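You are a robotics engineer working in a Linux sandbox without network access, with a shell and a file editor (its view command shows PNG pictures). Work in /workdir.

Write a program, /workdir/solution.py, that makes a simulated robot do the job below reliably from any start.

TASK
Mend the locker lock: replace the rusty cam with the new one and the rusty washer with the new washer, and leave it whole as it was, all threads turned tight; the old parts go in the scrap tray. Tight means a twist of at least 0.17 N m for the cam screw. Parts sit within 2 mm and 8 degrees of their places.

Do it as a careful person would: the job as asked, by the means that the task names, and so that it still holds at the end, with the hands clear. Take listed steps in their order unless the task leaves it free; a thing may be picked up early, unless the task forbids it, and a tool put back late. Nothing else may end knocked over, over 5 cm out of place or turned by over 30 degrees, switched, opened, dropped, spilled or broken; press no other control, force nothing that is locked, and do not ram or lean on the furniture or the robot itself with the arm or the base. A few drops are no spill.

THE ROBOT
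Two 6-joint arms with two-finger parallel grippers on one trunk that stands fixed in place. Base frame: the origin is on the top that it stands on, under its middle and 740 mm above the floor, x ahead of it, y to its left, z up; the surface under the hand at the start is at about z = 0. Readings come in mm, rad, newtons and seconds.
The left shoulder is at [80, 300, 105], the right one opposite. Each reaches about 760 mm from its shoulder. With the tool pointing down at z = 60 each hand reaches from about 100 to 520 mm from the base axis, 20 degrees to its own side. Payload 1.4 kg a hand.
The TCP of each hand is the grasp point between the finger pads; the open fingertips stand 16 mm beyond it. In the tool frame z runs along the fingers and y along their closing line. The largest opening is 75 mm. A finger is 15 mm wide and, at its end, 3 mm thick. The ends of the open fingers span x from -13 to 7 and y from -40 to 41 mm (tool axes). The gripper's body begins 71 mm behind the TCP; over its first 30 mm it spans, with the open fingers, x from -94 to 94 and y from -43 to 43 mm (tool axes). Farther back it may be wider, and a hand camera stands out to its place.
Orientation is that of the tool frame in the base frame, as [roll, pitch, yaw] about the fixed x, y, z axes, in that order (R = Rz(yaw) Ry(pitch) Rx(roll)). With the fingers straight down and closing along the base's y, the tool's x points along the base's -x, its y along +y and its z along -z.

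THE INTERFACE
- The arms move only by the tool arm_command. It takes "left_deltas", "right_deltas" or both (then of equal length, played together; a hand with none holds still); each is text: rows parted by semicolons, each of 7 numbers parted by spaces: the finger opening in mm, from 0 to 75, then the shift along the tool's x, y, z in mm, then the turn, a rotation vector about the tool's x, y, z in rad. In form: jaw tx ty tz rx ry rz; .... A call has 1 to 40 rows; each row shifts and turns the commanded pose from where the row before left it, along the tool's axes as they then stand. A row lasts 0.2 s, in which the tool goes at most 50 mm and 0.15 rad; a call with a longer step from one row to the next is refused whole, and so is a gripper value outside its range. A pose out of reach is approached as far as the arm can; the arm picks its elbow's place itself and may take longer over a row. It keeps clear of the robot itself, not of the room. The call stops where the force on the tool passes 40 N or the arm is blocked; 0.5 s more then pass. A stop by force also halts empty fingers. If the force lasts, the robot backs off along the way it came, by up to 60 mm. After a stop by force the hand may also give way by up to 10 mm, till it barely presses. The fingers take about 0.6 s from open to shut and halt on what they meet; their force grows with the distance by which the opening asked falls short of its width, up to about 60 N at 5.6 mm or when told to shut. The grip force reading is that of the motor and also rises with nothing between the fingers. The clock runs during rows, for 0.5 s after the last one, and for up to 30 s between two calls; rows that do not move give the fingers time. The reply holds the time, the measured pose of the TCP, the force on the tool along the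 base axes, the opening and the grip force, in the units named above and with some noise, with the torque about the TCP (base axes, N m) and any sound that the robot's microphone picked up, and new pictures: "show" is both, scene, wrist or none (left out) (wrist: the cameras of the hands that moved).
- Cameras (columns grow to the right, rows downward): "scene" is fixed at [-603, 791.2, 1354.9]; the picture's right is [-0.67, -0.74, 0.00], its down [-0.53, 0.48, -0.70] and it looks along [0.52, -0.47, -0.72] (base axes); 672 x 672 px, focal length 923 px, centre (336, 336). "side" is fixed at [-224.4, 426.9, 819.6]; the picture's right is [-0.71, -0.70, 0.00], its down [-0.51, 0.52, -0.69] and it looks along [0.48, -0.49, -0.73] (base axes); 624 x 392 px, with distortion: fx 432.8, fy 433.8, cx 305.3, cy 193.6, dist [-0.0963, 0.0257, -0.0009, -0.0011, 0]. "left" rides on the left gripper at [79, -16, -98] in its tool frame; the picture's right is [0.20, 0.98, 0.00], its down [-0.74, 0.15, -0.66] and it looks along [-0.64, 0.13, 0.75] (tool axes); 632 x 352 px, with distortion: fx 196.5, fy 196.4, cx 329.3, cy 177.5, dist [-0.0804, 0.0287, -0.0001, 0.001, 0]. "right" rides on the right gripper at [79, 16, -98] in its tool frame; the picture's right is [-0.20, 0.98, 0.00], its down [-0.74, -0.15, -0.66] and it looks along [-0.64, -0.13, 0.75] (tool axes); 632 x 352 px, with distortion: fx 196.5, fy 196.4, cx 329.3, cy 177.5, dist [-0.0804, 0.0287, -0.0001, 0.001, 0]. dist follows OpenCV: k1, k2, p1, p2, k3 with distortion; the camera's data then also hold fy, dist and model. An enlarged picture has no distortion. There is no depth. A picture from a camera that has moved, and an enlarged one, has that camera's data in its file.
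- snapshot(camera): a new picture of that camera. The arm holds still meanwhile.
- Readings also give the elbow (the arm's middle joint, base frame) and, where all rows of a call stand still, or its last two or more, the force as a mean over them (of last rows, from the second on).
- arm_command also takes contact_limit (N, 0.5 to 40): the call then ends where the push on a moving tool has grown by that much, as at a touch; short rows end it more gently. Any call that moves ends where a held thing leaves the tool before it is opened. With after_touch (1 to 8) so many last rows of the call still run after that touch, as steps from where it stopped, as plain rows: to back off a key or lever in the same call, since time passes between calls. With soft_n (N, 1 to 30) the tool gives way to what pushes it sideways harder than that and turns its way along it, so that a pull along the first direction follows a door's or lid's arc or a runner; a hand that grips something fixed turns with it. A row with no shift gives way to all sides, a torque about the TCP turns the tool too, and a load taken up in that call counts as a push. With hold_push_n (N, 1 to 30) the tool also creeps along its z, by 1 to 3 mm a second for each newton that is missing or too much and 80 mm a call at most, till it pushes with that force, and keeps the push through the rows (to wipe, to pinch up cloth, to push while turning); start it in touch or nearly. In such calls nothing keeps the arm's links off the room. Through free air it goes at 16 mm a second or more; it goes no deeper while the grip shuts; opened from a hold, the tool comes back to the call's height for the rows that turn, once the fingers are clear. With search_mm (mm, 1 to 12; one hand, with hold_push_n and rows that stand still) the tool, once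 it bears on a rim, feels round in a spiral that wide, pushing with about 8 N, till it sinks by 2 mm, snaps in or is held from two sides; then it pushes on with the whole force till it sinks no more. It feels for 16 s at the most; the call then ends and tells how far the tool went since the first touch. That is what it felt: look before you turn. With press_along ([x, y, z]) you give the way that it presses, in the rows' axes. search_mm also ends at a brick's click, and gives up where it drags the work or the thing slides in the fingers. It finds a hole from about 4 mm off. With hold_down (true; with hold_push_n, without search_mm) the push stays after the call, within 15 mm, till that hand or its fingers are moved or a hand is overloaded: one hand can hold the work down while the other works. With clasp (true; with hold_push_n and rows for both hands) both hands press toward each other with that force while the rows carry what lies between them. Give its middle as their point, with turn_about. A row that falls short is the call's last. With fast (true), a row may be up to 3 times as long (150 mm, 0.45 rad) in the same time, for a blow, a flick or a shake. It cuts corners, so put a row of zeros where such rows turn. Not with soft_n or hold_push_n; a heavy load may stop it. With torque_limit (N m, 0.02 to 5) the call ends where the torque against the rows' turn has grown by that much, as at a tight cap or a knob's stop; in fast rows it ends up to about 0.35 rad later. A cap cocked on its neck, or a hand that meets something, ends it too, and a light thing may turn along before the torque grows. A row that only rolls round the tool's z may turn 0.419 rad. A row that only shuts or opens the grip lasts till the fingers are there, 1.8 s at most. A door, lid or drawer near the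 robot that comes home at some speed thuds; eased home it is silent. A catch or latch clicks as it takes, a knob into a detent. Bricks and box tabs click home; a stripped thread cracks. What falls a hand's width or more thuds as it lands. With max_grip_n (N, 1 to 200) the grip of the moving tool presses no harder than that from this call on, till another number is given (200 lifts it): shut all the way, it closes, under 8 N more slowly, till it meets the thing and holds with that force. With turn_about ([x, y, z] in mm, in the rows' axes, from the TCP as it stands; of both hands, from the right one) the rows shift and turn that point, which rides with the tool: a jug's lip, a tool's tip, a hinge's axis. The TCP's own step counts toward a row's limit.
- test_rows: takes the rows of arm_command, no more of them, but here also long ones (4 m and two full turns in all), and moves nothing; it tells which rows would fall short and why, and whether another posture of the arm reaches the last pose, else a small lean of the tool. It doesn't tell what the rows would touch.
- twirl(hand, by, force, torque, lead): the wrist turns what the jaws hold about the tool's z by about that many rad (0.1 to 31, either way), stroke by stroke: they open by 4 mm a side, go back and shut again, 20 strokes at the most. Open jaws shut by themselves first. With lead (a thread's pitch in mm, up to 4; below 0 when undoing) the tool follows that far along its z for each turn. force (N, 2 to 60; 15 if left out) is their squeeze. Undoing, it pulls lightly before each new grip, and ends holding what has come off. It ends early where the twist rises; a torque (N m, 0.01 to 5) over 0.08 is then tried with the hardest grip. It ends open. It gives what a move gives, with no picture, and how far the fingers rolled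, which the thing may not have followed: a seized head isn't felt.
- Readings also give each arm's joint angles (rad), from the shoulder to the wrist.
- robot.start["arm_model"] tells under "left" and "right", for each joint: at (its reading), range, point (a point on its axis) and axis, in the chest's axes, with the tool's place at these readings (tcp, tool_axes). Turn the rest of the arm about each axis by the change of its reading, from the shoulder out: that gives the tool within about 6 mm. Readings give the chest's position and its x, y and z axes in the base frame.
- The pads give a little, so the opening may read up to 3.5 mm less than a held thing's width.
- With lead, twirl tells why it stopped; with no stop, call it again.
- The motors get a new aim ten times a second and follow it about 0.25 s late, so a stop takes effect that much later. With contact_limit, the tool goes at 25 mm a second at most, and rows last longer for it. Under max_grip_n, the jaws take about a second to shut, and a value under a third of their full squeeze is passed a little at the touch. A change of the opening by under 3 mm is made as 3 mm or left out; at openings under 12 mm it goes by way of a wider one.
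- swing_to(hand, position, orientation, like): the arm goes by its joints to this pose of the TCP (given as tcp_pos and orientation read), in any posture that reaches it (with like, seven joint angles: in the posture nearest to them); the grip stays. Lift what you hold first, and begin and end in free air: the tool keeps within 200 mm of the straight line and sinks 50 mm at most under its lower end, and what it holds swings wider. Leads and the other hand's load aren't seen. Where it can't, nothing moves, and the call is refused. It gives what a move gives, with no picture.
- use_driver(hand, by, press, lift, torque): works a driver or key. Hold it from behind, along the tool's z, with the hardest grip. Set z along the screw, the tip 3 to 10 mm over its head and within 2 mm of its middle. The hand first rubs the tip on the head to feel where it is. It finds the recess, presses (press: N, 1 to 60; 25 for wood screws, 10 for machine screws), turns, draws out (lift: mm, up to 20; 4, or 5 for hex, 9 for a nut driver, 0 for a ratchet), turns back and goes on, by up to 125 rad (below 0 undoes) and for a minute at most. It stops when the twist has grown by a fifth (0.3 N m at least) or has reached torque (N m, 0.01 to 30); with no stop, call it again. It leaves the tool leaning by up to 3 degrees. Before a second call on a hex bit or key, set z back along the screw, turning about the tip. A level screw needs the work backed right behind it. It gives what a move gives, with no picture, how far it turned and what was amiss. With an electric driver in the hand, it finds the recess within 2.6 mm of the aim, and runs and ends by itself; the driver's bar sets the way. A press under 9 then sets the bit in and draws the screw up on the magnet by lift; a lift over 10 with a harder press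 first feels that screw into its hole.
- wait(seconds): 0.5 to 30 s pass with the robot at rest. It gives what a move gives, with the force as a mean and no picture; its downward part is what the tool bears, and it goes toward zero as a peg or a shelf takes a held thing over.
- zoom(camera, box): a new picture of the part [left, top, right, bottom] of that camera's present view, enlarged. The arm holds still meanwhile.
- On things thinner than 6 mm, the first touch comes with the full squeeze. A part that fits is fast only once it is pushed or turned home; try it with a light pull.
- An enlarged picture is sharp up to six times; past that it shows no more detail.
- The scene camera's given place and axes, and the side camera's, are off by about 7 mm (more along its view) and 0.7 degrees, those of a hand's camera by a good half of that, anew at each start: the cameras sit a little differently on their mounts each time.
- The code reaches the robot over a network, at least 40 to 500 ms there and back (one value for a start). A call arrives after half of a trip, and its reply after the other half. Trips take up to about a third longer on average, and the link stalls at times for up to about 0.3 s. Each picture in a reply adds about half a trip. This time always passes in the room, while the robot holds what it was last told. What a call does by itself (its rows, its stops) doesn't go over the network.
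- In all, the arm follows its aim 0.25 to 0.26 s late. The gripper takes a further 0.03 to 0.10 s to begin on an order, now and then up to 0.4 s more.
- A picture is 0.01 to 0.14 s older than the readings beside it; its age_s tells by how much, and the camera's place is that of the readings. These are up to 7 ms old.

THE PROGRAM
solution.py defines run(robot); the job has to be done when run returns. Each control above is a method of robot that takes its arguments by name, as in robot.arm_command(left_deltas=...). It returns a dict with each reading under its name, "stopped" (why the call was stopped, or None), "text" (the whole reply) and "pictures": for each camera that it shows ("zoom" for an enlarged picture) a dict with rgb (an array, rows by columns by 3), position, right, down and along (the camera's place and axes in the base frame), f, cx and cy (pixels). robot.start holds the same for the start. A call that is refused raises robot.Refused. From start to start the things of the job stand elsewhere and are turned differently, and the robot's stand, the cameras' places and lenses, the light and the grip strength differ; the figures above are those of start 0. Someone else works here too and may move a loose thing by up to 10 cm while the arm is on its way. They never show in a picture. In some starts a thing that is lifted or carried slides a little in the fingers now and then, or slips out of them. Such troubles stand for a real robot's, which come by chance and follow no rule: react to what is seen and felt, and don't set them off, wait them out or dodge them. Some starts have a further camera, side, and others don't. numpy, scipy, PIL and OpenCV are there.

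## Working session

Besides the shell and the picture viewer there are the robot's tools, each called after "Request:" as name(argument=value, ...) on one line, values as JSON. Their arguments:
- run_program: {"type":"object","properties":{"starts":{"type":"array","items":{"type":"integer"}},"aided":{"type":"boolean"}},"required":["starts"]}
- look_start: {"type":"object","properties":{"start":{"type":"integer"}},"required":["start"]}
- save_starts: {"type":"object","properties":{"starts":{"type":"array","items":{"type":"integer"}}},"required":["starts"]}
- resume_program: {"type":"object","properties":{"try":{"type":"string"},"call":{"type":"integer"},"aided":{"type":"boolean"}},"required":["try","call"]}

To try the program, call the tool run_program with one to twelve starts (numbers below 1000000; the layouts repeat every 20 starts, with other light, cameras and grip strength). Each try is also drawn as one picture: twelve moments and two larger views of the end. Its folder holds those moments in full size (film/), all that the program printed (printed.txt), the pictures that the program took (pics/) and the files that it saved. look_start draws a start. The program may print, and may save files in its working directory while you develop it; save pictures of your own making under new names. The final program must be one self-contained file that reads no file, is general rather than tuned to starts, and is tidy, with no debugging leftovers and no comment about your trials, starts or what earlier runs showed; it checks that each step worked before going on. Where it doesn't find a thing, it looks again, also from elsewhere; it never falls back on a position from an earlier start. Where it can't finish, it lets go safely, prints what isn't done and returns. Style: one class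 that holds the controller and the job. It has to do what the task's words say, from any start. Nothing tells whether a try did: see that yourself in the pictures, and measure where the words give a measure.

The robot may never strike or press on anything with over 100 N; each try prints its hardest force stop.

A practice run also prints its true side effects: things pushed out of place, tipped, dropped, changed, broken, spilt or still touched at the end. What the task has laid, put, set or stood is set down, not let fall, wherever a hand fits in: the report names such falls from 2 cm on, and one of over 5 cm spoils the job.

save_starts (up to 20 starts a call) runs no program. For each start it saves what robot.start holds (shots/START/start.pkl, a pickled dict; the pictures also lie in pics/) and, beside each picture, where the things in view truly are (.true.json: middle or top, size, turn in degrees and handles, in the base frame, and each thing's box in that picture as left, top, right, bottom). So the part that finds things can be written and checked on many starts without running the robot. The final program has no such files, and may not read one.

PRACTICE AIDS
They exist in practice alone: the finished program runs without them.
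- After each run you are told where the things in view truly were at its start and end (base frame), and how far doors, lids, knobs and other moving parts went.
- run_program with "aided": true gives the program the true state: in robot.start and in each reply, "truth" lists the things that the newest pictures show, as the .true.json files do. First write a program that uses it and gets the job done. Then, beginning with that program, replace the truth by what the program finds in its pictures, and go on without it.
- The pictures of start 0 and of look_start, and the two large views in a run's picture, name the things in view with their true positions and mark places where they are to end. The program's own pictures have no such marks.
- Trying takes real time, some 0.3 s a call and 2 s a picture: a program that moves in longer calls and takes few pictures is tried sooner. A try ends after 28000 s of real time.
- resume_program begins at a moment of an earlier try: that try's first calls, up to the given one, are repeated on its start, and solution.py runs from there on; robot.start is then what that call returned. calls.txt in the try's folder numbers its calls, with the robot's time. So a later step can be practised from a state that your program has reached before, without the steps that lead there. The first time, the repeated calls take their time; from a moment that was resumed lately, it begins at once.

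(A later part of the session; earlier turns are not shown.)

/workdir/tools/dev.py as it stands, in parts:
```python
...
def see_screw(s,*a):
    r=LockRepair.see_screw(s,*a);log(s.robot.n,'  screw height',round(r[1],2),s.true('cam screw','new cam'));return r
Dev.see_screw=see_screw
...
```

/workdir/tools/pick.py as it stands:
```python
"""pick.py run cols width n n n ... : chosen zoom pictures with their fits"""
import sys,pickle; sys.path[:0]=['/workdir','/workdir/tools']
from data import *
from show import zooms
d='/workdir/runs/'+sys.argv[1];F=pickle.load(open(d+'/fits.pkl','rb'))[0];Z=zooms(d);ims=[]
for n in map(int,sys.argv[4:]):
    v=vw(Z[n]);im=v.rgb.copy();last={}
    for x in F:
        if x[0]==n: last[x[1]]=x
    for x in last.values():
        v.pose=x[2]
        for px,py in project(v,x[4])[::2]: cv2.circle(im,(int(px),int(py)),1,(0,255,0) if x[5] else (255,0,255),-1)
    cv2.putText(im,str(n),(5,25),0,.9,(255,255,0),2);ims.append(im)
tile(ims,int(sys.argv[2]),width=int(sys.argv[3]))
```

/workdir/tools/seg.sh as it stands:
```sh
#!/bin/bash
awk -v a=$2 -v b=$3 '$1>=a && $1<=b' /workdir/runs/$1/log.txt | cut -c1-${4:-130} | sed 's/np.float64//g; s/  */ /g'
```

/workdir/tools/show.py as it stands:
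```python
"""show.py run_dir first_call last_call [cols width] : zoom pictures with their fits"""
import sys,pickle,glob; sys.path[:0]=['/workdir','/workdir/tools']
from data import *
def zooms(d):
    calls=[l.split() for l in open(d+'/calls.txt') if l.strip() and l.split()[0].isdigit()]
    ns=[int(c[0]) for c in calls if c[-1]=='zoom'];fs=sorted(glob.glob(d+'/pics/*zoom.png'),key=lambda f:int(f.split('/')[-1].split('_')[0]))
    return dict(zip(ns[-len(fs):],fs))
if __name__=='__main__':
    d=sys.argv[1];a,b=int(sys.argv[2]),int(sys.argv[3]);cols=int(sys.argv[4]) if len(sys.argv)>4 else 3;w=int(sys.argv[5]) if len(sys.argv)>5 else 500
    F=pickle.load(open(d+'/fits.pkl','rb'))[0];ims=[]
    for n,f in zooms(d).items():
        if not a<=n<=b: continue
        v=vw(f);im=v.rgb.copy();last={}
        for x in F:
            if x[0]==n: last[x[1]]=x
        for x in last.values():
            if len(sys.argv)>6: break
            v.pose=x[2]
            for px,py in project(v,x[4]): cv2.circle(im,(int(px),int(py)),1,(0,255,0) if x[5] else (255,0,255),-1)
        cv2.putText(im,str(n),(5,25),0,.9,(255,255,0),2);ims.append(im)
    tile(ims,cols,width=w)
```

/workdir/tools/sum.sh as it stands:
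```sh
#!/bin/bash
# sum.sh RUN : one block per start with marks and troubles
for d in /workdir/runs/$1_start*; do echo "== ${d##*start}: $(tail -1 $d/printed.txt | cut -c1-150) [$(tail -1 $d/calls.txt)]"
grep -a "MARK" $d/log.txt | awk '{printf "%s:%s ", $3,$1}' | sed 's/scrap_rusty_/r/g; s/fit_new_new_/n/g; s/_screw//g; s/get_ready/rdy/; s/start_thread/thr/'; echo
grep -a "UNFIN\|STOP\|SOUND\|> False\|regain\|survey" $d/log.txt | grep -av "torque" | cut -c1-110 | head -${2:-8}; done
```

```bash
cd /workdir && tools/sum.sh 063 14 | cut -c1-170 | grep -av "new washer'\] -> False"; grep -a "press_home\|steer" runs/063_start1{25,21,33,28}/log.txt | sed 's/np.float64//g; s/runs.063_start//; s/.log.txt//' | cut -c1-250
```

```text
== 121: Done: the lock is mended and the old parts are in the tray. [686 1317.3 s arm_command]
rdy:30 unscrew:133 rcam:161 rwasher:202 nwasher:246 park:490 ncam:531 take:556 thr:583 
18 survey ['.', 'right'] ->  w 60.1 60.1 t 26.2
163 pick ['.', 'rusty washer'] -> False w 59.6 8.8 t 375.6
273 STOP stopped in row 4 (left hand): the held thing left the tool; the commanded pose is now the measured on
278 pick ['.', 'new cam'] -> False w 38.1 8.8 t 578.2
444 seat ['left'] -> False w 44.0 8.8 t 823.9
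454 regain ['left', 'new cam'] ->  w 59.8 8.8 t 844.0
== 122: Done: the lock is mended and the old parts are in the tray. [424 888.3 s arm_command]
rdy:28 unscrew:134 park:164 rcam:196 rwasher:218 nwasher:263 ncam:304 take:322 thr:341 
== 123: Done: the lock is mended and the old parts are in the tray. [454 855.3 s arm_command]
rdy:35 unscrew:140 rcam:177 rwasher:209 nwasher:255 ncam:319 thr:351 
23 survey ['.', 'right'] ->  w 60.1 60.1 t 29.9
== 125: Done: the lock is mended and the old parts are in the tray. [986 2077.9 s arm_command]
rdy:26 unscrew:130 park:157 rcam:198 rwasher:704 nwasher:766 ncam:827 take:863 thr:889 
168 pick ['.', 'rusty cam'] -> False w 60.0 29.0 t 356.3
220 pick ['.', 'rusty washer'] -> False w 60.0 46.4 t 453.9
244 pick ['.', 'rusty washer'] -> False w 60.0 46.1 t 493.2
268 pick ['.', 'rusty washer'] -> False w 60.0 45.8 t 532.0
290 pick ['.', 'rusty washer'] -> False w 39.1 45.8 t 580.2
322 lay_down ['right', 'tray'] -> False w 38.9 0.0 t 653.9
326 regain ['right', 'rusty washer'] ->  w 38.9 60.3 t 662.1
326 in_tray ['rusty washer'] -> False w 38.9 60.3 t 662.1
329 pick ['.', 'rusty washer'] -> False w 60.0 60.3 t 678.8
356 pick ['.', 'rusty washer'] -> False w 60.0 39.4 t 735.7
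375 pick ['.', 'rusty washer'] -> False w 60.0 45.8 t 769.7
397 pick ['.', 'rusty washer'] -> False w 60.0 44.7 t 815.8
415 pick ['.', 'rusty washer'] -> False w 46.1 44.9 t 860.5
445 lay_down ['right', 'tray'] -> False w 46.1 0.0 t 933.0
== 126: Stopped, as the screw's thread doesn't catch. Not done: put the screw back and tighten it; check the lock. [418 723.0 s arm_command]
rdy:30 unscrew:144 park:170 rcam:203 rwasher:234 nwasher:296 ncam:341 take:362 
365 lower_screw ['.', '.', np.float64(130.69)] -> False w 60.0 9.1 t 600.5
369 lower_screw ['.', '.', np.float64(130.69)] -> False w 60.0 8.9 t 609.4
373 lower_screw ['.', '.', np.float64(130.69)] -> False w 60.0 8.9 t 618.3
377 lower_screw ['.', '.', np.float64(130.69)] -> False w 60.0 8.9 t 627.5
381 lower_screw ['.', '.', np.float64(130.69)] -> False w 60.0 8.9 t 636.6
385 lower_screw ['.', '.', np.float64(130.69)] -> False w 60.0 8.9 t 645.9
UNFINISHED the screw's thread doesn't catch ['run', 'go', '<lambda>', 'run', 'put_screw_back', 'f', 'start_thr
390 lower_screw ['.', '.', np.float64(118.83)] -> False w 60.0 8.9 t 656.9
395 lower_screw ['.', '.', np.float64(13.46)] -> False w 60.0 8.9 t 669.5
400 lower_screw ['.', '.', np.float64(-47.2)] -> False w 60.0 8.9 t 681.2
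405 lower_screw ['.', '.', np.float64(58.51)] -> False w 60.0 8.9 t 693.7
410 lower_screw ['.', '.', np.float64(133.09)] -> False w 60.0 8.9 t 705.4
UNFINISHED the screw doesn't go into the block ['go', '<lambda>', 'run', 'f', 'withdraw', 'f', 'park_screw']
412 STOP stopped in row 4 (right hand): the force on the tool changed by as much as was asked; the commanded p
== 127: Stopped, as the new washer can't be picked up. Not done: fit the new washer; fit the new cam; put the screw back and tighten it; check the lock. [605 827.0 s arm_
rdy:40 unscrew:136 rcam:166 rwasher:222 park:603 
28 survey ['.', 'right'] ->  w 59.9 59.9 t 33.9
168 pick ['.', 'rusty washer'] -> False w 59.7 9.5 t 351.5
176 survey ['.', 'left'] ->  w 59.7 9.5 t 364.6
193 pick ['.', 'rusty washer'] -> False w 36.7 9.5 t 395.9
== 128: Done: the lock is mended and the old parts are in the tray. [602 1089.1 s arm_command]
rdy:26 unscrew:137 rcam:215 rwasher:252 park:310 nwasher:367 ncam:462 take:480 thr:503 
159 pick ['.', 'rusty cam'] -> False w 38.2 9.0 t 343.4
394 STOP stopped in row 4 (right hand): the held thing left the tool; the commanded pose is now the measured o
399 seat ['right'] -> False w 41.8 0.7 t 691.3
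403 regain ['right', 'new cam'] ->  w 41.8 59.8 t 697.0
== 131: Done: the lock is mended and the old parts are in the tray. [515 1095.0 s arm_command]
rdy:30 unscrew:139 rcam:168 rwasher:196 nwasher:244 ncam:310 thr:418 
18 survey ['.', 'right'] ->  w 60.0 60.0 t 30.2
395 lower_screw ['.', '.', np.float64(146.4)] -> False w 35.8 9.0 t 781.0
== 133: Done: the lock is mended and the old parts are in the tray. [794 1354.2 s arm_command]
rdy:30 unscrew:135 park:160 rcam:193 rwasher:227 nwasher:318 ncam:376 take:453 thr:560 
408 pinch_head ['.', np.float64(83.73)] -> False w 60.0 23.8 t 679.2
434 pinch_head ['.', np.float64(129.52)] -> False w 60.0 23.8 t 716.5
536 lower_screw ['.', '.', np.float64(130.44)] -> False w 60.0 9.0 t 840.9
688 tighten [] -> False w 60.0 24.0 t 1175.8
726 tighten [] -> False w 60.0 24.0 t 1237.5
770 tighten [] -> False w 60.0 24.0 t 1309.1
== 139: Done: the lock is mended and the old parts are in the tray. [506 1019.8 s arm_command]
rdy:29 unscrew:126 rcam:159 rwasher:190 park:266 nwasher:307 ncam:359 take:377 thr:398 
125:758   steer right 3 5 2.3,1.4,2.8 -0.2,0.1,2.8 -0.8,0.3,2.9 0.2,0.1,2.8 -0.4,0.1,2.8 z 1.4 []
125:763 press_home True [(-176.8), (174.0), (-168.8), (-172.5)] [] [-0.4, -0.6, 4.1] t 1621.3
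125:819   steer right 1 14 1.8,-2.6,4.1 1.2,-2.4,4.0 1.1,-1.9,4.0 1.0,-1.7,4.0 0.9,-1.4,4.1 0.9,-1.3,4.1 0.9,-1.1,4.0 0.6,-0.9,4.0 0.5,-0.5,3.8 0.5,-0.5,3.7 -0.7,0.8,3.6 -0.5,0.2,3.1 -0.8,0.2,2.7 -0.6,-0.1,2.4 z 2.8 []
125:824 press_home True [(-88.8), (-97.6), (-80.9), (-84.9)] [] [-0.6, -1.0, 7.0] t 1711.8
121:238   steer left 14 5 -0.6,-0.6,2.8 -0.2,-0.4,2.8 -0.6,-0.4,2.8 0.1,-0.0,2.8 -0.1,-0.1,2.8 z 2.7 []
121:243 press_home True [(161.8), (152.7), (170.5), (165.8)] [] [0.4, -2.9, 3.4] t 525.2
121:344   steer left 15 14 2.2,0.4,5.9 0.2,-0.3,4.2 0.3,-0.2,4.1 0.2,-0.2,4.1 0.3,-0.2,4.0 0.2,-0.3,4.1 0.2,-0.3,4.0 -0.0,-0.2,4.0 0.0,-0.2,4.0 0.1,-0.3,4.0 0.1,-0.3,4.0 0.2,-0.3,4.0 0.2,-0.3,4.0 0.2,-0.3,3.9 z 3.9 []
121:349 press_home False [(174.4), (164.2), (-176.1), (177.9)] [] [0.2, -1.5, 3.6] t 683.9
121:382   steer left 14 14 0.7,-0.2,7.0 0.0,-0.5,6.1 0.1,-0.5,6.0 -0.0,-0.4,5.8 0.1,-0.3,5.6 0.0,-0.2,5.5 0.1,-0.2,5.4 0.1,-0.2,5.2 0.1,-0.2,4.7 0.2,-0.2,4.6 0.1,-0.3,3.8 0.2,-0.3,3.8 0.2,-0.2,3.8 0.3,-0.2,3.7 z 3.6 []
121:387 press_home False [(175.6), (165.6), (-173.0), (179.6)] [] [0.9, -0.8, 1.2] t 734.6
121:415   steer left 17 9 -0.3,0.2,6.0 1.9,-0.5,4.5 0.2,-0.3,5.9 none none none none none z 5.4 []
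121:420 press_home False [(176.7), (166.2), (-172.3), (-179.2)] [] [-0.8, 0.9, 0.5] t 782.7
121:432   steer left 19 4 none none none none none z 2.2 []
121:437 press_home False [(173.5), (163.5), (-175.0), (177.8)] [] [-0.1, 0.0, 1.3] t 806.7
121:523   steer right 3 6 -1.8,-0.7,1.9 0.8,1.3,2.2 -0.0,0.7,3.7 0.5,-0.3,2.3 -0.0,-0.4,2.3 0.3,-0.2,1.1 z 1.1 []
121:528 press_home True [(-90.6), (-99.4), (-82.1), (-86.3)] [] [-0.5, -0.3, 5.4] t 965.6
133:310   steer right 4 5 0.7,0.8,3.9 0.6,0.2,2.8 0.4,0.2,2.8 0.1,0.2,2.8 -0.4,0.1,2.8 z 2.6 []
133:315 press_home True [(-162.3), (-171.3), (-154.2), (-158.1)] [] [-0.5, -1.0, 3.6] t 539.8
133:368   steer right 5 14 0.8,1.9,4.6 0.5,1.1,4.6 0.5,0.9,4.4 0.4,0.4,4.3 0.4,0.5,4.1 0.4,0.4,4.0 0.4,0.3,4.0 0.3,0.1,4.1 0.2,0.0,4.0 0.5,-0.1,3.5 0.4,-0.2,3.6 0.5,-0.2,3.5 0.6,-0.3,3.3 0.7,-0.3,3.1 z 2.8 []
133:373 press_home True [(-85.6), (-94.9), (-77.9), (-82.2)] [] [-0.7, 0.7, 6.7] t 626.7
128:359   steer right 13 14 -0.6,-1.5,4.5 -0.7,-0.3,3.9 -0.5,0.0,3.0 -0.8,0.2,2.8 -0.7,0.1,2.8 -1.4,0.4,2.8 -1.2,0.4,2.8 -1.2,0.3,2.8 -1.2,0.3,2.8 -1.2,0.3,2.8 -1.2,0.3,2.8 -1.2,0.3,2.8 -1.3,0.3,2.8 -1.2,0.3,2.8 z 1.9 []
128:364 press_home True [(-128.1), (-137.1), (-119.7), (-123.6)] [] [1.7, 2.9, 9.3] t 639.5
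128:454   steer right 3 10 1.6,-0.4,1.5 1.0,-0.7,1.1 1.0,-0.3,4.0 0.9,0.0,0.6 1.0,-0.6,5.9 0.8,0.0,0.2 0.4,-0.7,1.1 0.3,-0.5,5.6 0.2,0.1,2.9 z 0.6 []
128:459 press_home True [(-94.3), (-102.7), (-85.9), (-89.9)] [] [0.0, -0.3, 7.3] t 772.4
```

```bash
cd /workdir && tools/seg.sh 063_start125 157 335 120 | head -120
```

```text
157 let_go ['right', 24] -> w 60.0 24.1 t 337.4
157 MARK park_screw 337.4
157 plan right cost 5.8 h0 l0 open 38 slack 15
159 fit ? OK 0.93 0.64 [ 304.01 -175.32 62.02] yaw 92.1 [-4. -2.7]
159 plan right cost 5.9 h0 l0 open 38 slack 8
161 fit ? OK 0.94 0.63 [ 301.73 -175.46 61.67] yaw 92.2 [-4. -2.8]
162 trim True 1 [ -3.4 0.6 -10.1] -> [ 0.37 0.34 -1.1 ] [ 0.9 -1.7 0.1]
163 fit ? OK 0.94 0.64 [ 300.51 -175.64 61.2 ] yaw 92.3 [-3.8 -2.8]
166 trim True 3 [-0.9 0.8 -7.5] -> [-0.78 -0.37 0.65] [ 0.9 -1.7 0.2]
168 fit ? NO 0.35 0.56 [ 300.3 -176.02 61.09] yaw 92.2 [-5.1 -7.6]
168 fit CAM NO 0.30 0.63 [ 298.88 -182.34 59.08] yaw 77.6 [-10.5 -2.7]
168 pick ['.', 'rusty cam'] -> False w 60.0 29.0 t 356.3
170 fit ? OK 0.71 0.62 [ 274.55 -172.79 38.91] yaw 56.9 [ -3.2 -12.2]
170 find ['right', 'rusty cam'] -> w 60.0 29.0 t 358.8
170 plan right cost 52.2 h270 l5 open 52 slack 15
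172 fit CAM OK 0.90 0.71 [ 273.7 -178.05 42.64] yaw 56.4 [ -4.2 -11.7]
173 fit ? OK 0.86 0.40 [ 277.65 -176.46 40.4 ] yaw 91.5 [-1.2 0.6]
173 plan right cost 30.8 h270 l5 open 52 slack 8
175 fit CAM OK 0.92 0.71 [ 272.01 -179.2 43.19] yaw 56.6 [ -4.1 -11.6]
176 trim True 1 [-1.2 -2.8 -9.1] -> [ 0.21 0.72 -0.18] [ 0.9 -1.5 -0.3]
177 fit CAM OK 0.90 0.71 [ 270.46 -178.56 42.69] yaw 56.7 [ -3.9 -11.6]
178 trim True 1 [-1. 2. -6.6] -> [-0.03 0.28 -0.02] [ 1.1 -2. -0.5]
180 fit CAM OK 0.90 0.69 [ 270.51 -179.54 42.33] yaw 56.5 [ -3.9 -11.7]
187 trim True 7 [-0.2 -0.8 -1.1] -> [-0.78 0.05 -0.56] [ 1.2 -1.7 -0.5]
189 pick ['.', 'rusty cam'] -> True w 60.0 43.8 t 393.6
191 red (array([222.2, 163.2, 37.2]), 74)
196 let_go ['right', 55] -> w 60.0 54.8 t 412.5
196 lay_down ['right', 'tray'] -> True w 60.0 54.8 t 412.5
198 red (array([225.5, 166.1, 39.3]), 71)
198 find ['right', 'tray'] -> w 60.0 54.8 t 414.4
198 in_tray ['rusty cam'] -> True w 60.0 54.8 t 414.4
198 MARK scrap_rusty_cam 414.4
198 plan right cost 11.0 h270 l0 open 46 slack 15
200 fit ? NO 0.58 0.55 [ 274.82 -174.13 33.57] yaw 155.3 [-9.7 2.1]
200 fit WASHER OK 0.88 0.48 [ 275.43 -174.49 32.93] yaw 149.2 [-6.4 -2.7]
201 fit ? OK 0.92 0.50 [ 279.92 -173.17 40.38] yaw 92.0 [-1.2 -0.8]
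201 plan right cost 70.9 h315 l10 open 46 slack 8
203 fit WASHER OK 0.87 0.69 [ 270.13 -174.8 32.24] yaw 59.7 [-4.1 -3. ]
205 trim True 2 [-4.6 0.4 -9.7] -> [ 0.78 -0.48 -0.55] [0.6 0.1 0. ]
206 fit WASHER OK 0.86 0.69 [ 269.26 -175.05 31.7 ] yaw 59.5 [-4.1 -3.1]
207 trim True 1 [ 0.2 -0.7 -7.1] -> [ 0.14 -0.26 -0.38] [ 0.8 -0.7 -0.2]
209 fit WASHER OK 0.85 0.69 [ 268.48 -175.54 31.71] yaw 59.6 [-3.9 -3. ]
216 trim True 7 [-0.5 -0.9 -1. ] -> [-0.57 -1. -1.17] [ 0.5 -0.5 0.6]
220 let_go ['right', 46] -> w 60.0 46.4 t 453.9
220 pick ['.', 'rusty washer'] -> False w 60.0 46.4 t 453.9
222 fit WASHER OK 0.85 0.54 [ 272.63 -172.2 32.12] yaw 59.6 [-8.9 -1.7]
222 find ['right', 'rusty washer'] -> w 60.0 46.4 t 455.3
222 plan right cost 83.7 h315 l10 open 46 slack 15
224 fit WASHER OK 0.73 0.66 [ 272.31 -172.17 32.4 ] yaw 59.1 [-9.3 -1.8]
225 fit ? OK 0.88 0.50 [ 273.67 -168.78 40.38] yaw 92.4 [-1. -2.4]
225 plan right cost 72.7 h315 l10 open 46 slack 8
227 fit WASHER OK 0.86 0.69 [ 270.25 -173.91 32.87] yaw 59.6 [-3.9 -2.8]
229 trim True 2 [-2.4 -0.4 -8.7] -> [-0.76 0.09 -0.27] [ 0.3 2.3 -0.1]
230 fit WASHER OK 0.86 0.69 [ 269.16 -174.55 32.15] yaw 59.6 [-3.9 -3. ]
231 trim True 1 [-1.6 -0.6 -7. ] -> [ 0.42 -0.22 -0.29] [ 0.6 1.1 -0.1]
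233 fit WASHER OK 0.85 0.69 [ 268.44 -175.12 32.25] yaw 59.6 [-4. -3.]
240 trim True 7 [-0. -0.9 -1. ] -> [-0.35 -0.7 -0.8 ] [0.1 0.6 0.9]
244 let_go ['right', 46] -> w 60.0 46.1 t 493.2
244 pick ['.', 'rusty washer'] -> False w 60.0 46.1 t 493.2
246 fit WASHER OK 0.86 0.54 [ 272.46 -172.08 32.66] yaw 59.4 [-8.8 -1.5]
246 find ['right', 'rusty washer'] -> w 60.0 46.1 t 494.5
246 plan right cost 83.7 h315 l10 open 46 slack 15
248 fit WASHER OK 0.89 0.68 [ 272.37 -172.23 32.47] yaw 59.5 [-3.7 -2.5]
249 fit ? OK 0.89 0.50 [ 273.32 -168.77 40.37] yaw 92.4 [-0.8 -2.2]
249 plan right cost 102.7 h315 l10 open 46 slack 8
251 fit WASHER OK 0.87 0.68 [ 269.63 -174.94 31.62] yaw 59.5 [-4. -3.1]
252 trim True 1 [ -3.3 -3.4 -10.4] -> [ 0.01 -0.6 -0.64] [ 1.5 -2.2 -0.4]
253 fit WASHER OK 0.87 0.68 [ 268.67 -175.17 30.85] yaw 59.5 [-4. -3.2]
255 trim True 2 [-0.6 -0.8 -7.2] -> [-0.24 -0.58 0. ] [ 1.7 -2.4 -0.4]
257 fit WASHER OK 0.86 0.68 [ 268.21 -175.61 30.84] yaw 59.4 [-3.7 -3.1]
264 trim True 7 [-0.9 -0.9 -0.5] -> [-0.77 -0.82 -0.9 ] [ 1.4 -2.1 -0.1]
268 let_go ['right', 46] -> w 60.0 45.8 t 532.0
268 pick ['.', 'rusty washer'] -> False w 60.0 45.8 t 532.0
270 fit WASHER OK 0.88 0.54 [ 272.21 -171.06 31.47] yaw 59.7 [-9.2 -2.1]
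270 find ['right', 'rusty washer'] -> w 60.0 45.8 t 533.4
270 plan left cost 105.8 h165 l37 open 46 slack 15
273 fit WASHER OK 0.69 0.68 [ 268.97 -186.38 37.05] yaw 55.2 [1.4 0.7]
274 fit ? OK 0.78 0.73 [ 262.16 -188.7 40.85] yaw 88.7 [0.6 0.7]
274 plan left cost 57.7 h285 l30 open 39 slack 8
276 fit WASHER OK 0.83 0.72 [ 272.46 -182.92 36.31] yaw 55.4 [ 1.4 -0.2]
278 fit WASHER OK 0.80 0.72 [ 274.24 -181.87 36.78] yaw 55.5 [ 1.4 -0.3]
281 trim True 3 [ 2. -1.9 -1.2] -> [ 0.21 -0.99 -0.32] [-0.9 -0.3 -0.1]
282 fit WASHER OK 0.78 0.72 [ 274.3 -181.67 36.35] yaw 55.6 [ 1.6 -0.3]
290 trim False 8 [ 0.4 -0.7 -7.6] -> [ 0.31 -3.13 -1.82] [-1.3 -0.2 -0.5]
290 pick ['.', 'rusty washer'] -> False w 39.1 45.8 t 580.2
292 fit WASHER OK 0.81 0.72 [ 271.76 -181.92 35.18] yaw 144.9 [1.1 0.1]
292 find ['left', 'rusty washer'] -> w 38.9 45.8 t 582.1
292 plan right cost 69.1 h285 l5 open 46 slack 15
295 fit WASHER OK 0.92 0.65 [ 273.02 -172.93 34.88] yaw 59.8 [-4.7 -2. ]
296 fit ? OK 0.89 0.33 [ 274.91 -172.2 40.39] yaw 91.6 [-0.2 0.3]
296 plan right cost 59.1 h300 l10 open 46 slack 8
298 fit WASHER OK 0.88 0.64 [ 270.41 -175.72 31.94] yaw 59.5 [-4.6 -2.6]
299 trim True 1 [ -2. -2.8 -12.3] -> [ 0.42 -0.55 -1.4 ] [ 1.4 -2. -0.7]
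300 fit WASHER OK 0.88 0.64 [ 268.98 -176.03 31.32] yaw 59.6 [-4.5 -2.6]
308 trim True 8 [-0.7 -0.8 -7.9] -> [-1.01 -0.71 -0.21] [ 1. -1.9 -0.4]
310 fit WASHER OK 0.88 0.64 [ 268.48 -176.11 31.61] yaw 59.4 [-4.4 -2.6]
317 trim True 7 [-1.3 -1. -0.5] -> [-1.45 -0.26 -0.81] [ 1.1 -1.8 -0.4]
319 pick ['.', 'rusty washer'] -> True w 38.9 32.8 t 640.2
321 red (array([225.6, 165.4, 38. ]), 72)
322 lay_down ['right', 'tray'] -> False w 38.9 0.0 t 653.9
326 fit WASHER OK 0.81 0.62 [ 275.92 -168.76 32.96] yaw 144.7 [-9.6 -3.3]
326 find ['right', 'rusty washer'] -> w 38.9 60.3 t 662.1
326 regain ['right', 'rusty washer'] -> w 38.9 60.3 t 662.1
326 in_tray ['rusty washer'] -> False w 38.9 60.3 t 662.1
326 plan left cost 114.1 h195 l44 open 39 slack 15
329 fit WASHER NO 0.49 0.72 [ 264.65 -202.77 27.69] yaw 65.4 [-3.8 -3.3]
329 fit WASHER NO 0.45 0.73 [ 261.44 -215.03 22.08] yaw 124.0 [-5.7 -4.8]
329 pick ['.', 'rusty washer'] -> False w 60.0 60.3 t 678.8
331 fit WASHER NO 0.54 0.73 [ 268.5 -189.02 32.75] yaw 51.4 [-1.7 -0.7]
331 fit WASHER NO 0.55 0.73 [ 268.43 -189.36 32.43] yaw 52.0 [-1.4 -0.4]
332 fit WASHER NO 0.49 0.72 [ 260.96 -213.66 16.61] yaw 125.1 [-9.4 -3.1]
332 fit WASHER NO 0.50 0.73 [ 259.5 -217.97 13.67] yaw 96.8 [-11.1 -3.4]
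334 fit WASHER OK 0.61 0.72 [ 270.14 -183.72 36.13] yaw 51.4 [0.9 0.9]
334 find ['left', 'rusty washer'] -> w 60.0 60.3 t 681.9
334 plan right cost 43.8 h45 l10 open 39 slack 15
```

```bash
cd /workdir && tools/seg.sh 063_start133 560 800 140 | grep -a "twist\|tighten\|height\|pinch" | sed 's/twist//; s/screw height/h/; s/pinch_head.*->/pinch/' | awk '{printf "%s | ", $0} /tighten|RESIST/{print ""}' | cut -c1-1500
```

```text
562 h 5.85 [] | 572 pinch True w 60.0 9.0 t 907.1 | 575  -210 {'pull': -2, 'torque_limit': 0.1} did -3.1 rise 0.7 w 0.0 -0.03 45.2  | 578 h 6.1 [] | 581 pinch True w 60.0 9.0 t 917.9 | 582  -210 {'pull': -2, 'torque_limit': 0.1} did -207.3 rise -1.3 w 9.0 0.04 59.3  | 585 h 5.74 [] | 588 pinch True w 60.0 9.2 t 939.3 | 589  -210 {'pull': -2, 'torque_limit': 0.1} did -207.2 rise -1.5 w 9.2 0.02 59.2  | 592 h 4.9 [] | 596 pinch True w 60.0 9.0 t 961.4 | 597  -210 {'pull': -2, 'torque_limit': 0.1} did -207.9 rise -1.2 w 9.0 0.03 59.3  | 600 h 4.37 [] | 605 pinch True w 60.0 9.0 t 985.8 | 606  -210 {'pull': -2, 'torque_limit': 0.1} did -207.4 rise -1.5 w 9.0 0.08 59.1  | 609 h 3.86 [] | 611 pinch True w 60.0 9.2 t 1004.5 | 612  -210 {'pull': -2, 'torque_limit': 0.1} did -207.3 rise -1.3 w 9.2 0.03 58.8  | 615 h 3.19 [] | 623 pinch True w 60.0 9.0 t 1031.5 | 624  -210 {'pull': -2, 'torque_limit': 0.1} did -207.5 rise -1.6 w 9.0 0.06 59.1  | 627 h 2.57 [] | 631 pinch True w 60.0 9.0 t 1053.2 | 632  -210 {'pull': -2, 'torque_limit': 0.1} did -207.5 rise -1.3 w 9.0 0.02 58.8  | 635 h 2.17 [] | 637 pinch True w 60.0 9.0 t 1073.8 | 638  -210 {'pull': -2, 'torque_limit': 0.1} did -207.3 rise -1.2 w 9.0 0.04 59.2  | 641 h 1.51 [] | 644 pinch True w 60.0 8.8 t 1093.6 | 645  -210 {'pull': -2, 'torque_limit': 0.1} did -207.3 rise -1.2 w 9.0 0.05 58.9  | 648 h 0.87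 [] | 651 pinch True w 60.0 9.0 t 1115.1 | 654  -210 {'pull': -2, 'torque_limit': 0.1} did -96.3 rise -0.5 w 9.0 0.01 58.6 RESIST
657 h -0.4 [] | 663 pinch True w 60.0 9.2 t 1133.4 | 664  45 {} did 40.9 rise 0.3 w 9.0 -0.25 58.9  | 667  -73 {'pull': -3, 'step': 2, 'torque_limit': 0.22} did -17.8 rise -0.1 w 9.0 0.06 58.7 RESISTED | 
670 h -0.41 [] | 673 pinch True w 60.0 9.0 t 1149.8 | 674  45 {} did 41.0 rise 0.2 w 9.0 -0.22 59.0  | 677  -73 {'pull': -3, 'step': 2, 'torque_limit': 0.2} did -16.8 rise -0.5 w 9.0 0.02 58.4 RESISTED | 
680 h -0.36 [] | 683 pinch True w 60.0 9.2 t 1166.1 | 684  45 {} did 41.5 rise 0.3 w 9.0 -0.22 58.9  | 687  -73 {'pull': -3, 'step': 2, 'torque_limit': 0.18} did -15.7 rise -0.3 w 9.0 0.04 58.9 RESISTED | 
688 tighten [] -> False w 60.0 24.0 t 1175.8 | 
690 h 0.65 [] | 692 pinch True w 60.0 9.0 t 1182.7 | 695  -210 {'pull': -2, 'torque_limit': 0.1} did -2.7 rise 0.1 w 9.0 0.03 59.1 RESISTED | 
698 h -0.45 [] | 702 pinch True w 60.0 9.2 t 1197.6 | 703  45 {} did 40.8 rise 0.3 w 9.0 -0.23 59.0  | 706  -73 {'pull': -3, 'step': 2, 'torque_limit': 0.22} did -15.8 rise -0.3 w 9.0 0.04 59.0 RESISTED | 
709 h -0.4 [] | 712 pinch True w 60.0 9.2 t 1213.8 | 713  45 {} did 41.0 rise 0.9 w 9.0 -0.22 59.2  | 716  -73 {'pull': -3, 'step': 2, 'torque_limit': 0.2} did -15.3 rise -0.3 w 9.0 0.07 59.2 RESISTED | 
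719 h -0.41 [] | 721 pinch True w 60.0 9.0 t 1228.3 | 722  45 {} did 41.8 rise 0.3 w 9.0 -0.23 59.0  | 725  -73 {'pull': -3, 'step': 2, 'torque_limit': 0.18} did -14.7 rise -0.4 w 9.0 0.03 59.3 RESISTED | 
726 tighten [] -> False w 60.0 24.0 t 1237.5 | 
728 h 0.56 [] | 731 pinch True w 60.0 9.0 t 1245.8 | 734  -210 {'pull': -2, 'torque_limit': 0.1} did -55.7 rise -0.2 w 9.0 0.0 59.0 RESISTED | 
737 h -0.34 [] | 739 pinch True w 60.0 9.0 t 1259.2 | 740  45 {} did 40.9 rise 0.1 w 9.0 -0.21 59.6  | 743  -73 {'pull': -3, 'step': 2, 'torque_limit': 0.22} did -15.0 rise -0.3 w 9.0 0.06 59.2 RESISTED | 
746 h -0.35 [] | 753 pinch True w 60.0 9.0 t 1281.2 | 754  45 {} did 40.9 rise -0.0 w 9.0 -0.2 58.7  | 757  -73 {'pull': -3, 'step': 2, 'torque_limit': 0.2} did -12.0 rise -0.1 w 9.0 0.08 58.9 RESISTED | 
760 h -0.31 [] | 765 pinch True w 60.0 9.0 t 1300.2 | 766  45 {} did 41.4 rise 0.0 w 9.0 -0.24 59.4  | 769  -73 {'pull': -3, 'step': 2, 'torque_limit': 0.18} did -9.9 rise -0.3 w 9.0 0.05 58.5 RESISTED | 
770 tighten [] -> False w 60.0 24.0 t 1309.1 | 
772 h 0.6 [] | 774 pinch True w 60.0 9.2 t 1314.5 | 775  45 {} did 41.1 rise -0.0 w 9.0 -0.2 59.0  | 778  -210 {'pull': -2, 'torque_limit': 0.1} did -6.9 rise -0.1 w 9.0 0.03 59.4 RESISTED | 
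781 h -0.25 [] | 783 pinch True w 60.0 9.0 t 1329.1 | 784  45 {} did 42.3 rise -0.0 w 9.0 -0.04 59.2  | 787  -73 {'pull': -3, 'step': 2, 'torque_limit': 0.22} did -47.8 rise -0.1 w 9.0 0.03 58.5 RESISTED | 
788 tighten [] -> True w 60.0 24.0 t 1344.5 | 
```

```bash
cd /workdir && python3 tools/pick.py 063_start125 3 530 163 168 170 200 209 222 282 310 326; tools/seg.sh 063_start125 335 705 120 | grep -a "plan\|pick\|lay_down\|STOP\|SOUND\|trim False" | head -70
```

```text
338 plan right cost 44.6 h285 l10 open 46 slack 8
356 trim False 7 [-1.3 -3.9 -0.6] -> [-1.28 -3.16 -0.82] [-0.5 -1.1 -0.6]
356 pick ['.', 'rusty washer'] -> False w 60.0 39.4 t 735.7
358 plan right cost 70.9 h300 l10 open 46 slack 15
361 plan right cost 102.2 h315 l10 open 46 slack 8
375 pick ['.', 'rusty washer'] -> False w 60.0 45.8 t 769.7
377 plan right cost 99.8 h330 l20 open 46 slack 15
380 plan right cost 26.7 h105 l10 open 46 slack 8
397 trim False 8 [-2.1 0.9 -6.6] -> [-1.3 1.29 -5.99] [ 0.9 -0.6 0.5]
397 pick ['.', 'rusty washer'] -> False w 60.0 44.7 t 815.8
399 plan left cost 29.6 h255 l25 open 46 slack 15
403 plan left cost 64.5 h270 l30 open 46 slack 8
415 trim False 8 [ 2.4 0.5 -7. ] -> [ 1.71 0.29 -6.21] [-0.8 -0.2 -0.1]
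415 pick ['.', 'rusty washer'] -> False w 46.1 44.9 t 860.5
417 plan right cost 85.3 h270 l0 open 46 slack 15
421 plan right cost 69.3 h315 l20 open 46 slack 8
442 pick ['.', 'rusty washer'] -> True w 46.1 32.8 t 920.3
445 lay_down ['right', 'tray'] -> False w 46.1 0.0 t 933.0
449 plan left cost 116.7 h180 l30 open 46 slack 4
453 plan left cost 49.8 h225 l25 open 39 slack 4
468 trim False 8 [ 3.2 -0.5 -8.6] -> [ 1.64 -0. -3.97] [-1. -0.4 0.2]
468 pick ['.', 'rusty washer'] -> False w 38.9 60.0 t 985.9
470 plan right cost 50.3 h30 l10 open 39 slack 15
474 plan right cost 51.6 h300 l10 open 46 slack 8
495 pick ['.', 'rusty washer'] -> False w 38.9 46.4 t 1044.5
497 plan right cost 90.8 h330 l20 open 46 slack 15
500 plan right cost 26.7 h60 l0 open 46 slack 8
516 trim False 12 [ -2.3 8. -20.7] -> [ -1.03 7.36 -20.81] [2.5 1.2 0.4]
516 pick ['.', 'rusty washer'] -> False w 38.9 44.9 t 1088.8
518 plan right cost 48.4 h90 l5 open 46 slack 15
521 plan right cost 56.7 h30 l15 open 39 slack 8
537 trim False 12 [ -7.4 -6.3 -16.4] -> [ -7.08 -6.64 -15.98] [-1.5 1. -0.5]
537 pick ['.', 'rusty washer'] -> False w 38.9 38.6 t 1129.5
539 plan right cost 62.7 h330 l20 open 46 slack 15
542 plan right cost 36.9 h315 l15 open 46 slack 8
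555 pick ['.', 'rusty washer'] -> True w 38.9 32.5 t 1169.8
558 lay_down ['right', 'tray'] -> False w 38.9 0.0 t 1184.2
562 plan left cost 102.9 h195 l44 open 39 slack 15
565 pick ['.', 'rusty washer'] -> False w 60.0 60.0 t 1209.9
567 plan right cost 82.4 h45 l10 open 39 slack 15
571 plan right cost 63.5 h15 l10 open 46 slack 8
585 trim False 12 [ 2.6 3. -16.1] -> [ 2.78 3.38 -15.29] [ 2.5 -1.6 0. ]
585 pick ['.', 'rusty washer'] -> False w 60.0 45.5 t 1257.8
587 plan left cost 93.3 h195 l30 open 39 slack 15
591 plan left cost 60.3 h210 l25 open 39 slack 8
607 trim False 8 [ 4. 0.8 -6.5] -> [ 1.95 0.55 -4.26] [-1.3 -0.3 0.4]
607 pick ['.', 'rusty washer'] -> False w 38.9 45.8 t 1306.9
609 plan right cost 46.4 h105 l10 open 46 slack 15
613 plan right cost 36.3 h90 l5 open 46 slack 8
627 trim False 12 [ 1.2 -2.1 -9.4] -> [ 3.36 2.07 -1.69] [ 1.6 -2.2 -0.3]
627 pick ['.', 'rusty washer'] -> False w 38.9 45.2 t 1355.9
629 plan right cost 52.4 h270 l10 open 46 slack 15
632 plan right cost 82.1 h330 l20 open 46 slack 8
661 pick ['.', 'rusty washer'] -> False w 38.9 45.8 t 1423.8
663 plan left cost 43.3 h210 l25 open 39 slack 15
667 plan left cost 53.1 h225 l25 open 39 slack 8
695 pick ['.', 'rusty washer'] -> True w 30.7 45.8 t 1489.8
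702 lay_down ['left', 'tray'] -> True w 41.8 45.8 t 1511.1
704 plan right cost 18.8 h345 l5 open 46 slack 15
```

View /workdir/pics/a.png

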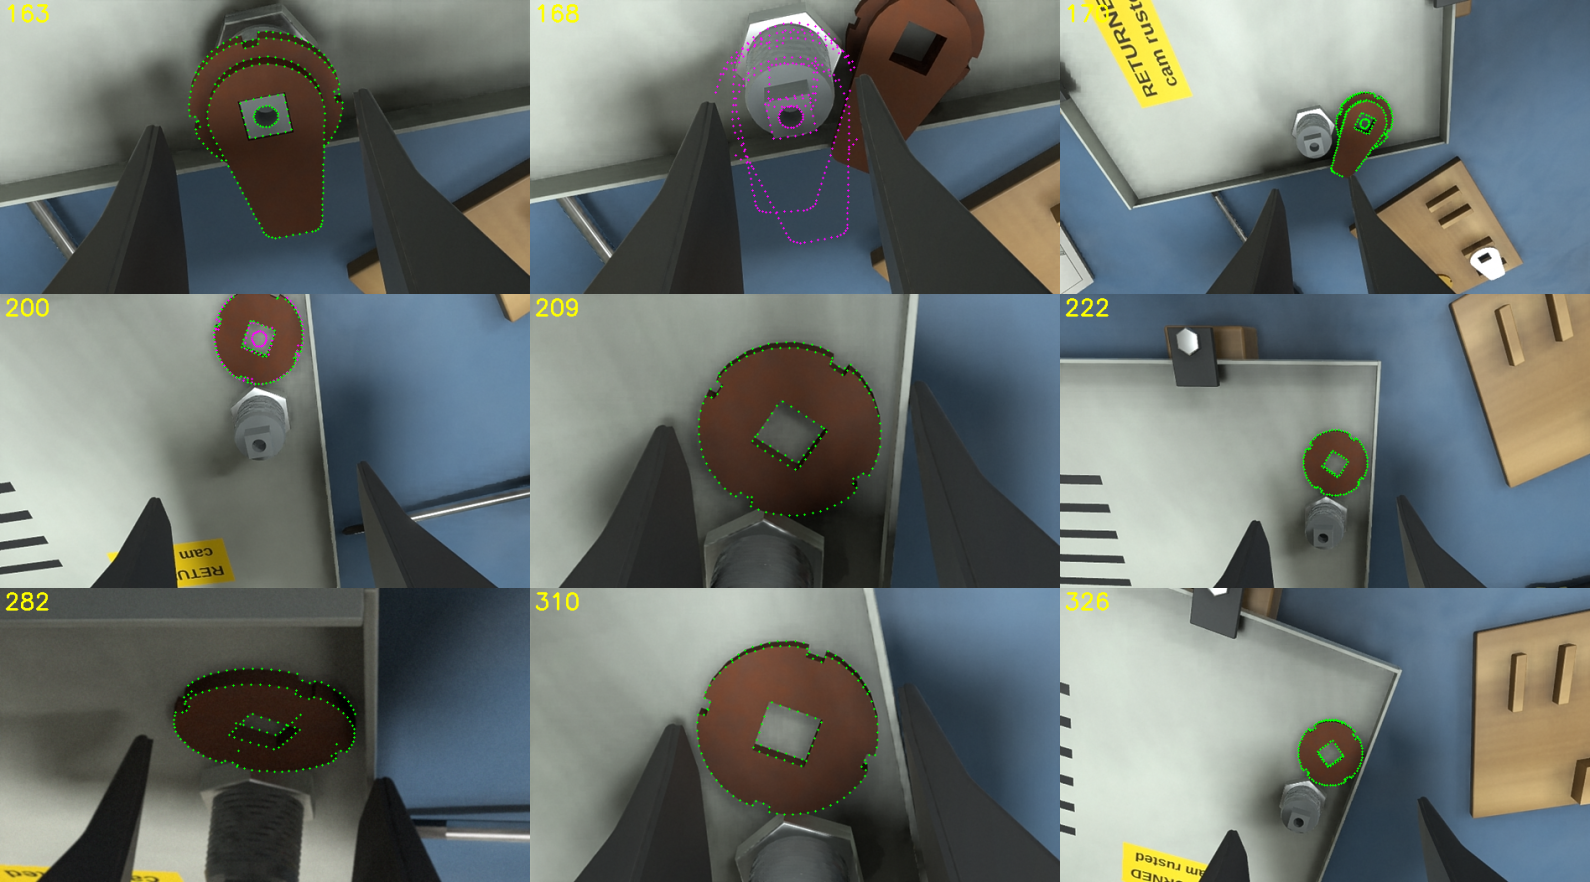

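```bash
cd /workdir && tools/seg.sh 063_start121 246 352 130 | grep -av "CAM OK.*xx" | head -120; python3 tools/pick.py 063_start121 3 530 317 323 343 349 381 414
```

```text
246 let_go ['left', 44] -> w 43.8 8.8 t 529.9
246 seat ['left'] -> True w 43.8 8.8 t 529.9
246 MARK fit_new_new_washer 529.9
246 plan left cost 17.3 h180 l15 open 38 slack 15
248 fit CAM OK 0.84 0.72 [195.82 117.75 20.45] yaw 67.7 [-0.6 1.2]
249 fit BOARD OK 0.86 0.66 [209.69 84.87 8.74] yaw 67.8 [-0.8 1.7]
249 plan left cost 17.9 h180 l15 open 38 slack 8
251 fit CAM OK 0.93 0.72 [196.19 118.54 20.11] yaw 67.6 [-0.4 1.3]
253 trim True 2 [ 1.4 -1.6 -11.3] -> [-0.15 0.53 0.15] [-1.6 -0.9 0.3]
254 fit CAM OK 0.93 0.72 [195.2 118.22 20.06] yaw 67.4 [-0.3 1.4]
262 trim True 8 [-0.1 -0.9 -6.4] -> [-0.24 1.01 -1.02] [-1.5 -1.4 0.4]
264 fit CAM OK 0.93 0.71 [195.5 118.38 19.85] yaw 67.5 [-0.4 1.5]
271 trim True 7 [ 1.4 0.5 -2.2] -> [-0.6 1.7 -1.04] [-1.4 -1.6 0.4]
273 STOP stopped in row 4 (left hand): the held thing left the tool; the commanded pose is now the measured one
278 let_go ['left', 38] -> w 38.1 8.8 t 578.2
278 pick ['.', 'new cam'] -> False w 38.1 8.8 t 578.2
280 fit CAM OK 0.96 0.59 [193.93 118.05 21. ] yaw 67.7 [-0.5 1. ]
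280 find ['left', 'new cam'] -> w 38.1 8.8 t 579.7
280 plan left cost 20.3 h270 l15 open 59 slack 15
282 fit CAM OK 0.94 0.69 [192.72 123.32 19.95] yaw 68.2 [-0.5 -0.1]
283 fit BOARD OK 0.83 0.69 [209.68 91.24 7.84] yaw 67.7 [-0.5 0. ]
283 plan left cost 20.1 h270 l15 open 59 slack 8
285 fit CAM OK 0.97 0.69 [190.85 122.83 19.84] yaw 67.9 [-0.1 -0.1]
288 trim True 3 [ -0.5 -1.5 -10.3] -> [-0.65 -0.11 -1.11] [-1. -0.5 -0. ]
289 fit CAM OK 0.97 0.69 [190.27 122.57 19.88] yaw 67.7 [-0.1 -0.1]
297 trim True 8 [-0.7 -0.3 -7.1] -> [-1.14 1.06 -1.07] [-0.9 -0.7 -0.1]
299 fit CAM OK 0.97 0.69 [190.17 122.18 19.57] yaw 67.6 [-0.1 0. ]
303 trim True 4 [-0.4 1. -1.9] -> [ 0.02 -0.18 -0.08] [-1.1 -0.9 -0.2]
305 pick ['.', 'new cam'] -> True w 43.8 8.8 t 620.7
308 fit CAM OK 0.87 0.57 [300.4 -91.44 100.7 ] yaw 85.3 [-0.8 1.9]
308 fit LOCK_WITH_WASHER OK 0.77 0.76 [298.44 -90.59 63.48] yaw 85.3 [-0.5 0.3]
315 trim True 6 [ 2.4 -1.8 -4.6] -> [-0.1 0.45 -1.41] [-0.6 0.2 -0.1]
316 trim False 1 [-0.1 0.4 -3.9] -> [-1.23 0.02 -3.72] [-0.6 0.4 -0.2]
317 fit CAM OK 0.88 0.58 [299.6 -90.92 69.27] yaw 85.9 [-1.1 -0.6]
317 fit LOCK_WITH_WASHER OK 0.86 0.37 [297.37 -91.22 63.39] yaw 85.6 [-0.1 0.2]
318 trim True 1 [-2.2 -0.3 -4.4] -> [-1.32 -0.07 -2.15] [-1. 0.5 -0.1]
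319 fit CAM OK 0.93 0.58 [298.8 -91.26 67.18] yaw 85.9 [-0.8 -0.8]
319 fit LOCK_WITH_WASHER OK 0.84 0.40 [298.6 -90.96 62.97] yaw 85.8 [0.2 0.2]
320 trim True 1 [-0.2 0.3 -2.8] -> [ 0.04 0.33 -2.61] [-1. 1. 0.2]
321 fit CAM OK 0.93 0.58 [298.55 -91.51 67.1 ] yaw 85.7 [-0.8 -0.9]
321 fit LOCK_WITH_WASHER OK 0.87 0.39 [298.22 -91.27 62.97] yaw 85.7 [0.5 0.1]
322 trim True 1 [-0.4 0.2 -2.7] -> [-0.91 -0.39 -2.6 ] [-1. 1.2 0.2]
323 fit CAM OK 0.93 0.58 [298.86 -91.23 67.1 ] yaw 85.6 [-0.7 -0.9]
323 fit LOCK_WITH_WASHER OK 0.87 0.39 [298.63 -91.04 62.99] yaw 85.8 [0.6 0.1]
324 trim True 1 [-0.3 0.2 -2.7] -> [-0.17 0.05 -2.64] [-1. 1.3 0.3]
325 fit CAM OK 0.93 0.58 [298.59 -91.37 66.95] yaw 85.5 [-0.7 -0.9]
325 fit LOCK_WITH_WASHER OK 0.87 0.39 [298.24 -91.14 62.92] yaw 86.1 [0.8 0. ]
326 trim True 1 [-0.5 0.2 -2.6] -> [-0.43 0.07 -2.57] [-0.9 1.4 0.6]
327 fit CAM OK 0.93 0.58 [298.57 -90.9 66.96] yaw 85.5 [-0.7 -0.9]
327 fit LOCK_WITH_WASHER OK 0.87 0.40 [298.38 -90.59 62.9 ] yaw 85.9 [0.8 0. ]
328 trim True 1 [-0.3 0.3 -2.7] -> [ 0.44 0.94 -2.71] [-0.9 1.5 0.8]
329 fit CAM OK 0.93 0.58 [298.15 -91.63 66.92] yaw 85.3 [-0.7 -0.9]
329 fit LOCK_WITH_WASHER OK 0.87 0.40 [297.88 -91.34 62.92] yaw 85.9 [0.9 0. ]
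330 trim True 1 [-0.4 0.3 -2.6] -> [ 0.18 0.2 -2.78] [-0.9 1.4 1. ]
331 fit CAM OK 0.93 0.58 [297.6 -91.86 67.31] yaw 84.9 [-0.6 -1. ]
331 fit LOCK_WITH_WASHER OK 0.88 0.39 [297.57 -91.68 63.28] yaw 85.9 [ 0.9 -0. ]
332 trim True 1 [-0.2 0.2 -2.6] -> [-0.72 -0.48 -2.33] [-1. 1.4 0.9]
333 fit CAM OK 0.93 0.58 [298.12 -91.52 67.23] yaw 85.0 [-0.6 -1. ]
333 fit LOCK_WITH_WASHER OK 0.87 0.39 [298.04 -91.3 63.24] yaw 85.6 [0.9 0. ]
334 trim True 1 [-0.2 0.2 -2.6] -> [-0.41 -0.43 -2.29] [-1.1 1.5 0.6]
335 fit CAM OK 0.93 0.58 [298.43 -91.47 67.22] yaw 85.0 [-0.6 -1. ]
335 fit LOCK_WITH_WASHER OK 0.87 0.40 [298.28 -91.15 63.24] yaw 85.9 [0.9 0. ]
336 trim True 1 [-0.3 0.4 -2.6] -> [-0.22 -0.14 -2.37] [-1. 1.5 1.1]
337 fit CAM OK 0.93 0.58 [298.49 -91.34 67.04] yaw 84.8 [-0.6 -1. ]
337 fit LOCK_WITH_WASHER OK 0.86 0.40 [298.33 -91.05 63. ] yaw 85.8 [ 0.9 -0. ]
338 trim True 1 [-0.4 0.3 -2.7] -> [-0.13 -0.03 -2.64] [-1. 1.4 1.2]
339 fit CAM OK 0.93 0.58 [298.54 -91.38 67. ] yaw 84.7 [-0.6 -1. ]
339 fit LOCK_WITH_WASHER OK 0.87 0.40 [298.32 -91.11 63.04] yaw 85.9 [ 1. -0.]
340 trim True 1 [-0.5 0.3 -2.6] -> [-0.2 -0.18 -2.54] [-1. 1.5 1.2]
341 fit CAM OK 0.93 0.58 [298.56 -91.41 66.99] yaw 84.7 [-0.6 -1. ]
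341 fit LOCK_WITH_WASHER OK 0.87 0.40 [298.32 -91.13 63.04] yaw 85.9 [ 0.9 -0. ]
342 trim True 1 [-0.5 0.4 -2.6] -> [-0.61 -0.4 -2.53] [-1. 1.5 1.3]
343 fit CAM OK 0.94 0.58 [298.97 -91.18 67. ] yaw 84.7 [-0.6 -1. ]
343 fit LOCK_WITH_WASHER OK 0.87 0.40 [298.73 -90.89 63.06] yaw 85.9 [ 0.9 -0. ]
344 trim True 1 [-0.5 0.4 -2.6] -> [-0.31 -0.16 -2.51] [-1. 1.5 1.2]
344 steer left 15 14 2.2,0.4,5.9 0.2,-0.3,4.2 0.3,-0.2,4.1 0.2,-0.2,4.1 0.3,-0.2,4.0 0.2,-0.3,4.1 0.2,-0.3,4.0 -0.0,-0.2,4.0 0.0
349 fit CAM OK 0.94 0.57 [300.75 -92.85 66.61] yaw 87.7 [ 0. -0.]
349 press_home False [(174.4), (164.2), (-176.1), (177.9)] [] [0.2, -1.5, 3.6] t 683.9Traceback (most recent call last):
  File "/workdir/tools/pick.py", line 7, in <module>
    v=vw(Z[n]);im=v.rgb.copy();last={}
         ~^^^
KeyError: 414
```

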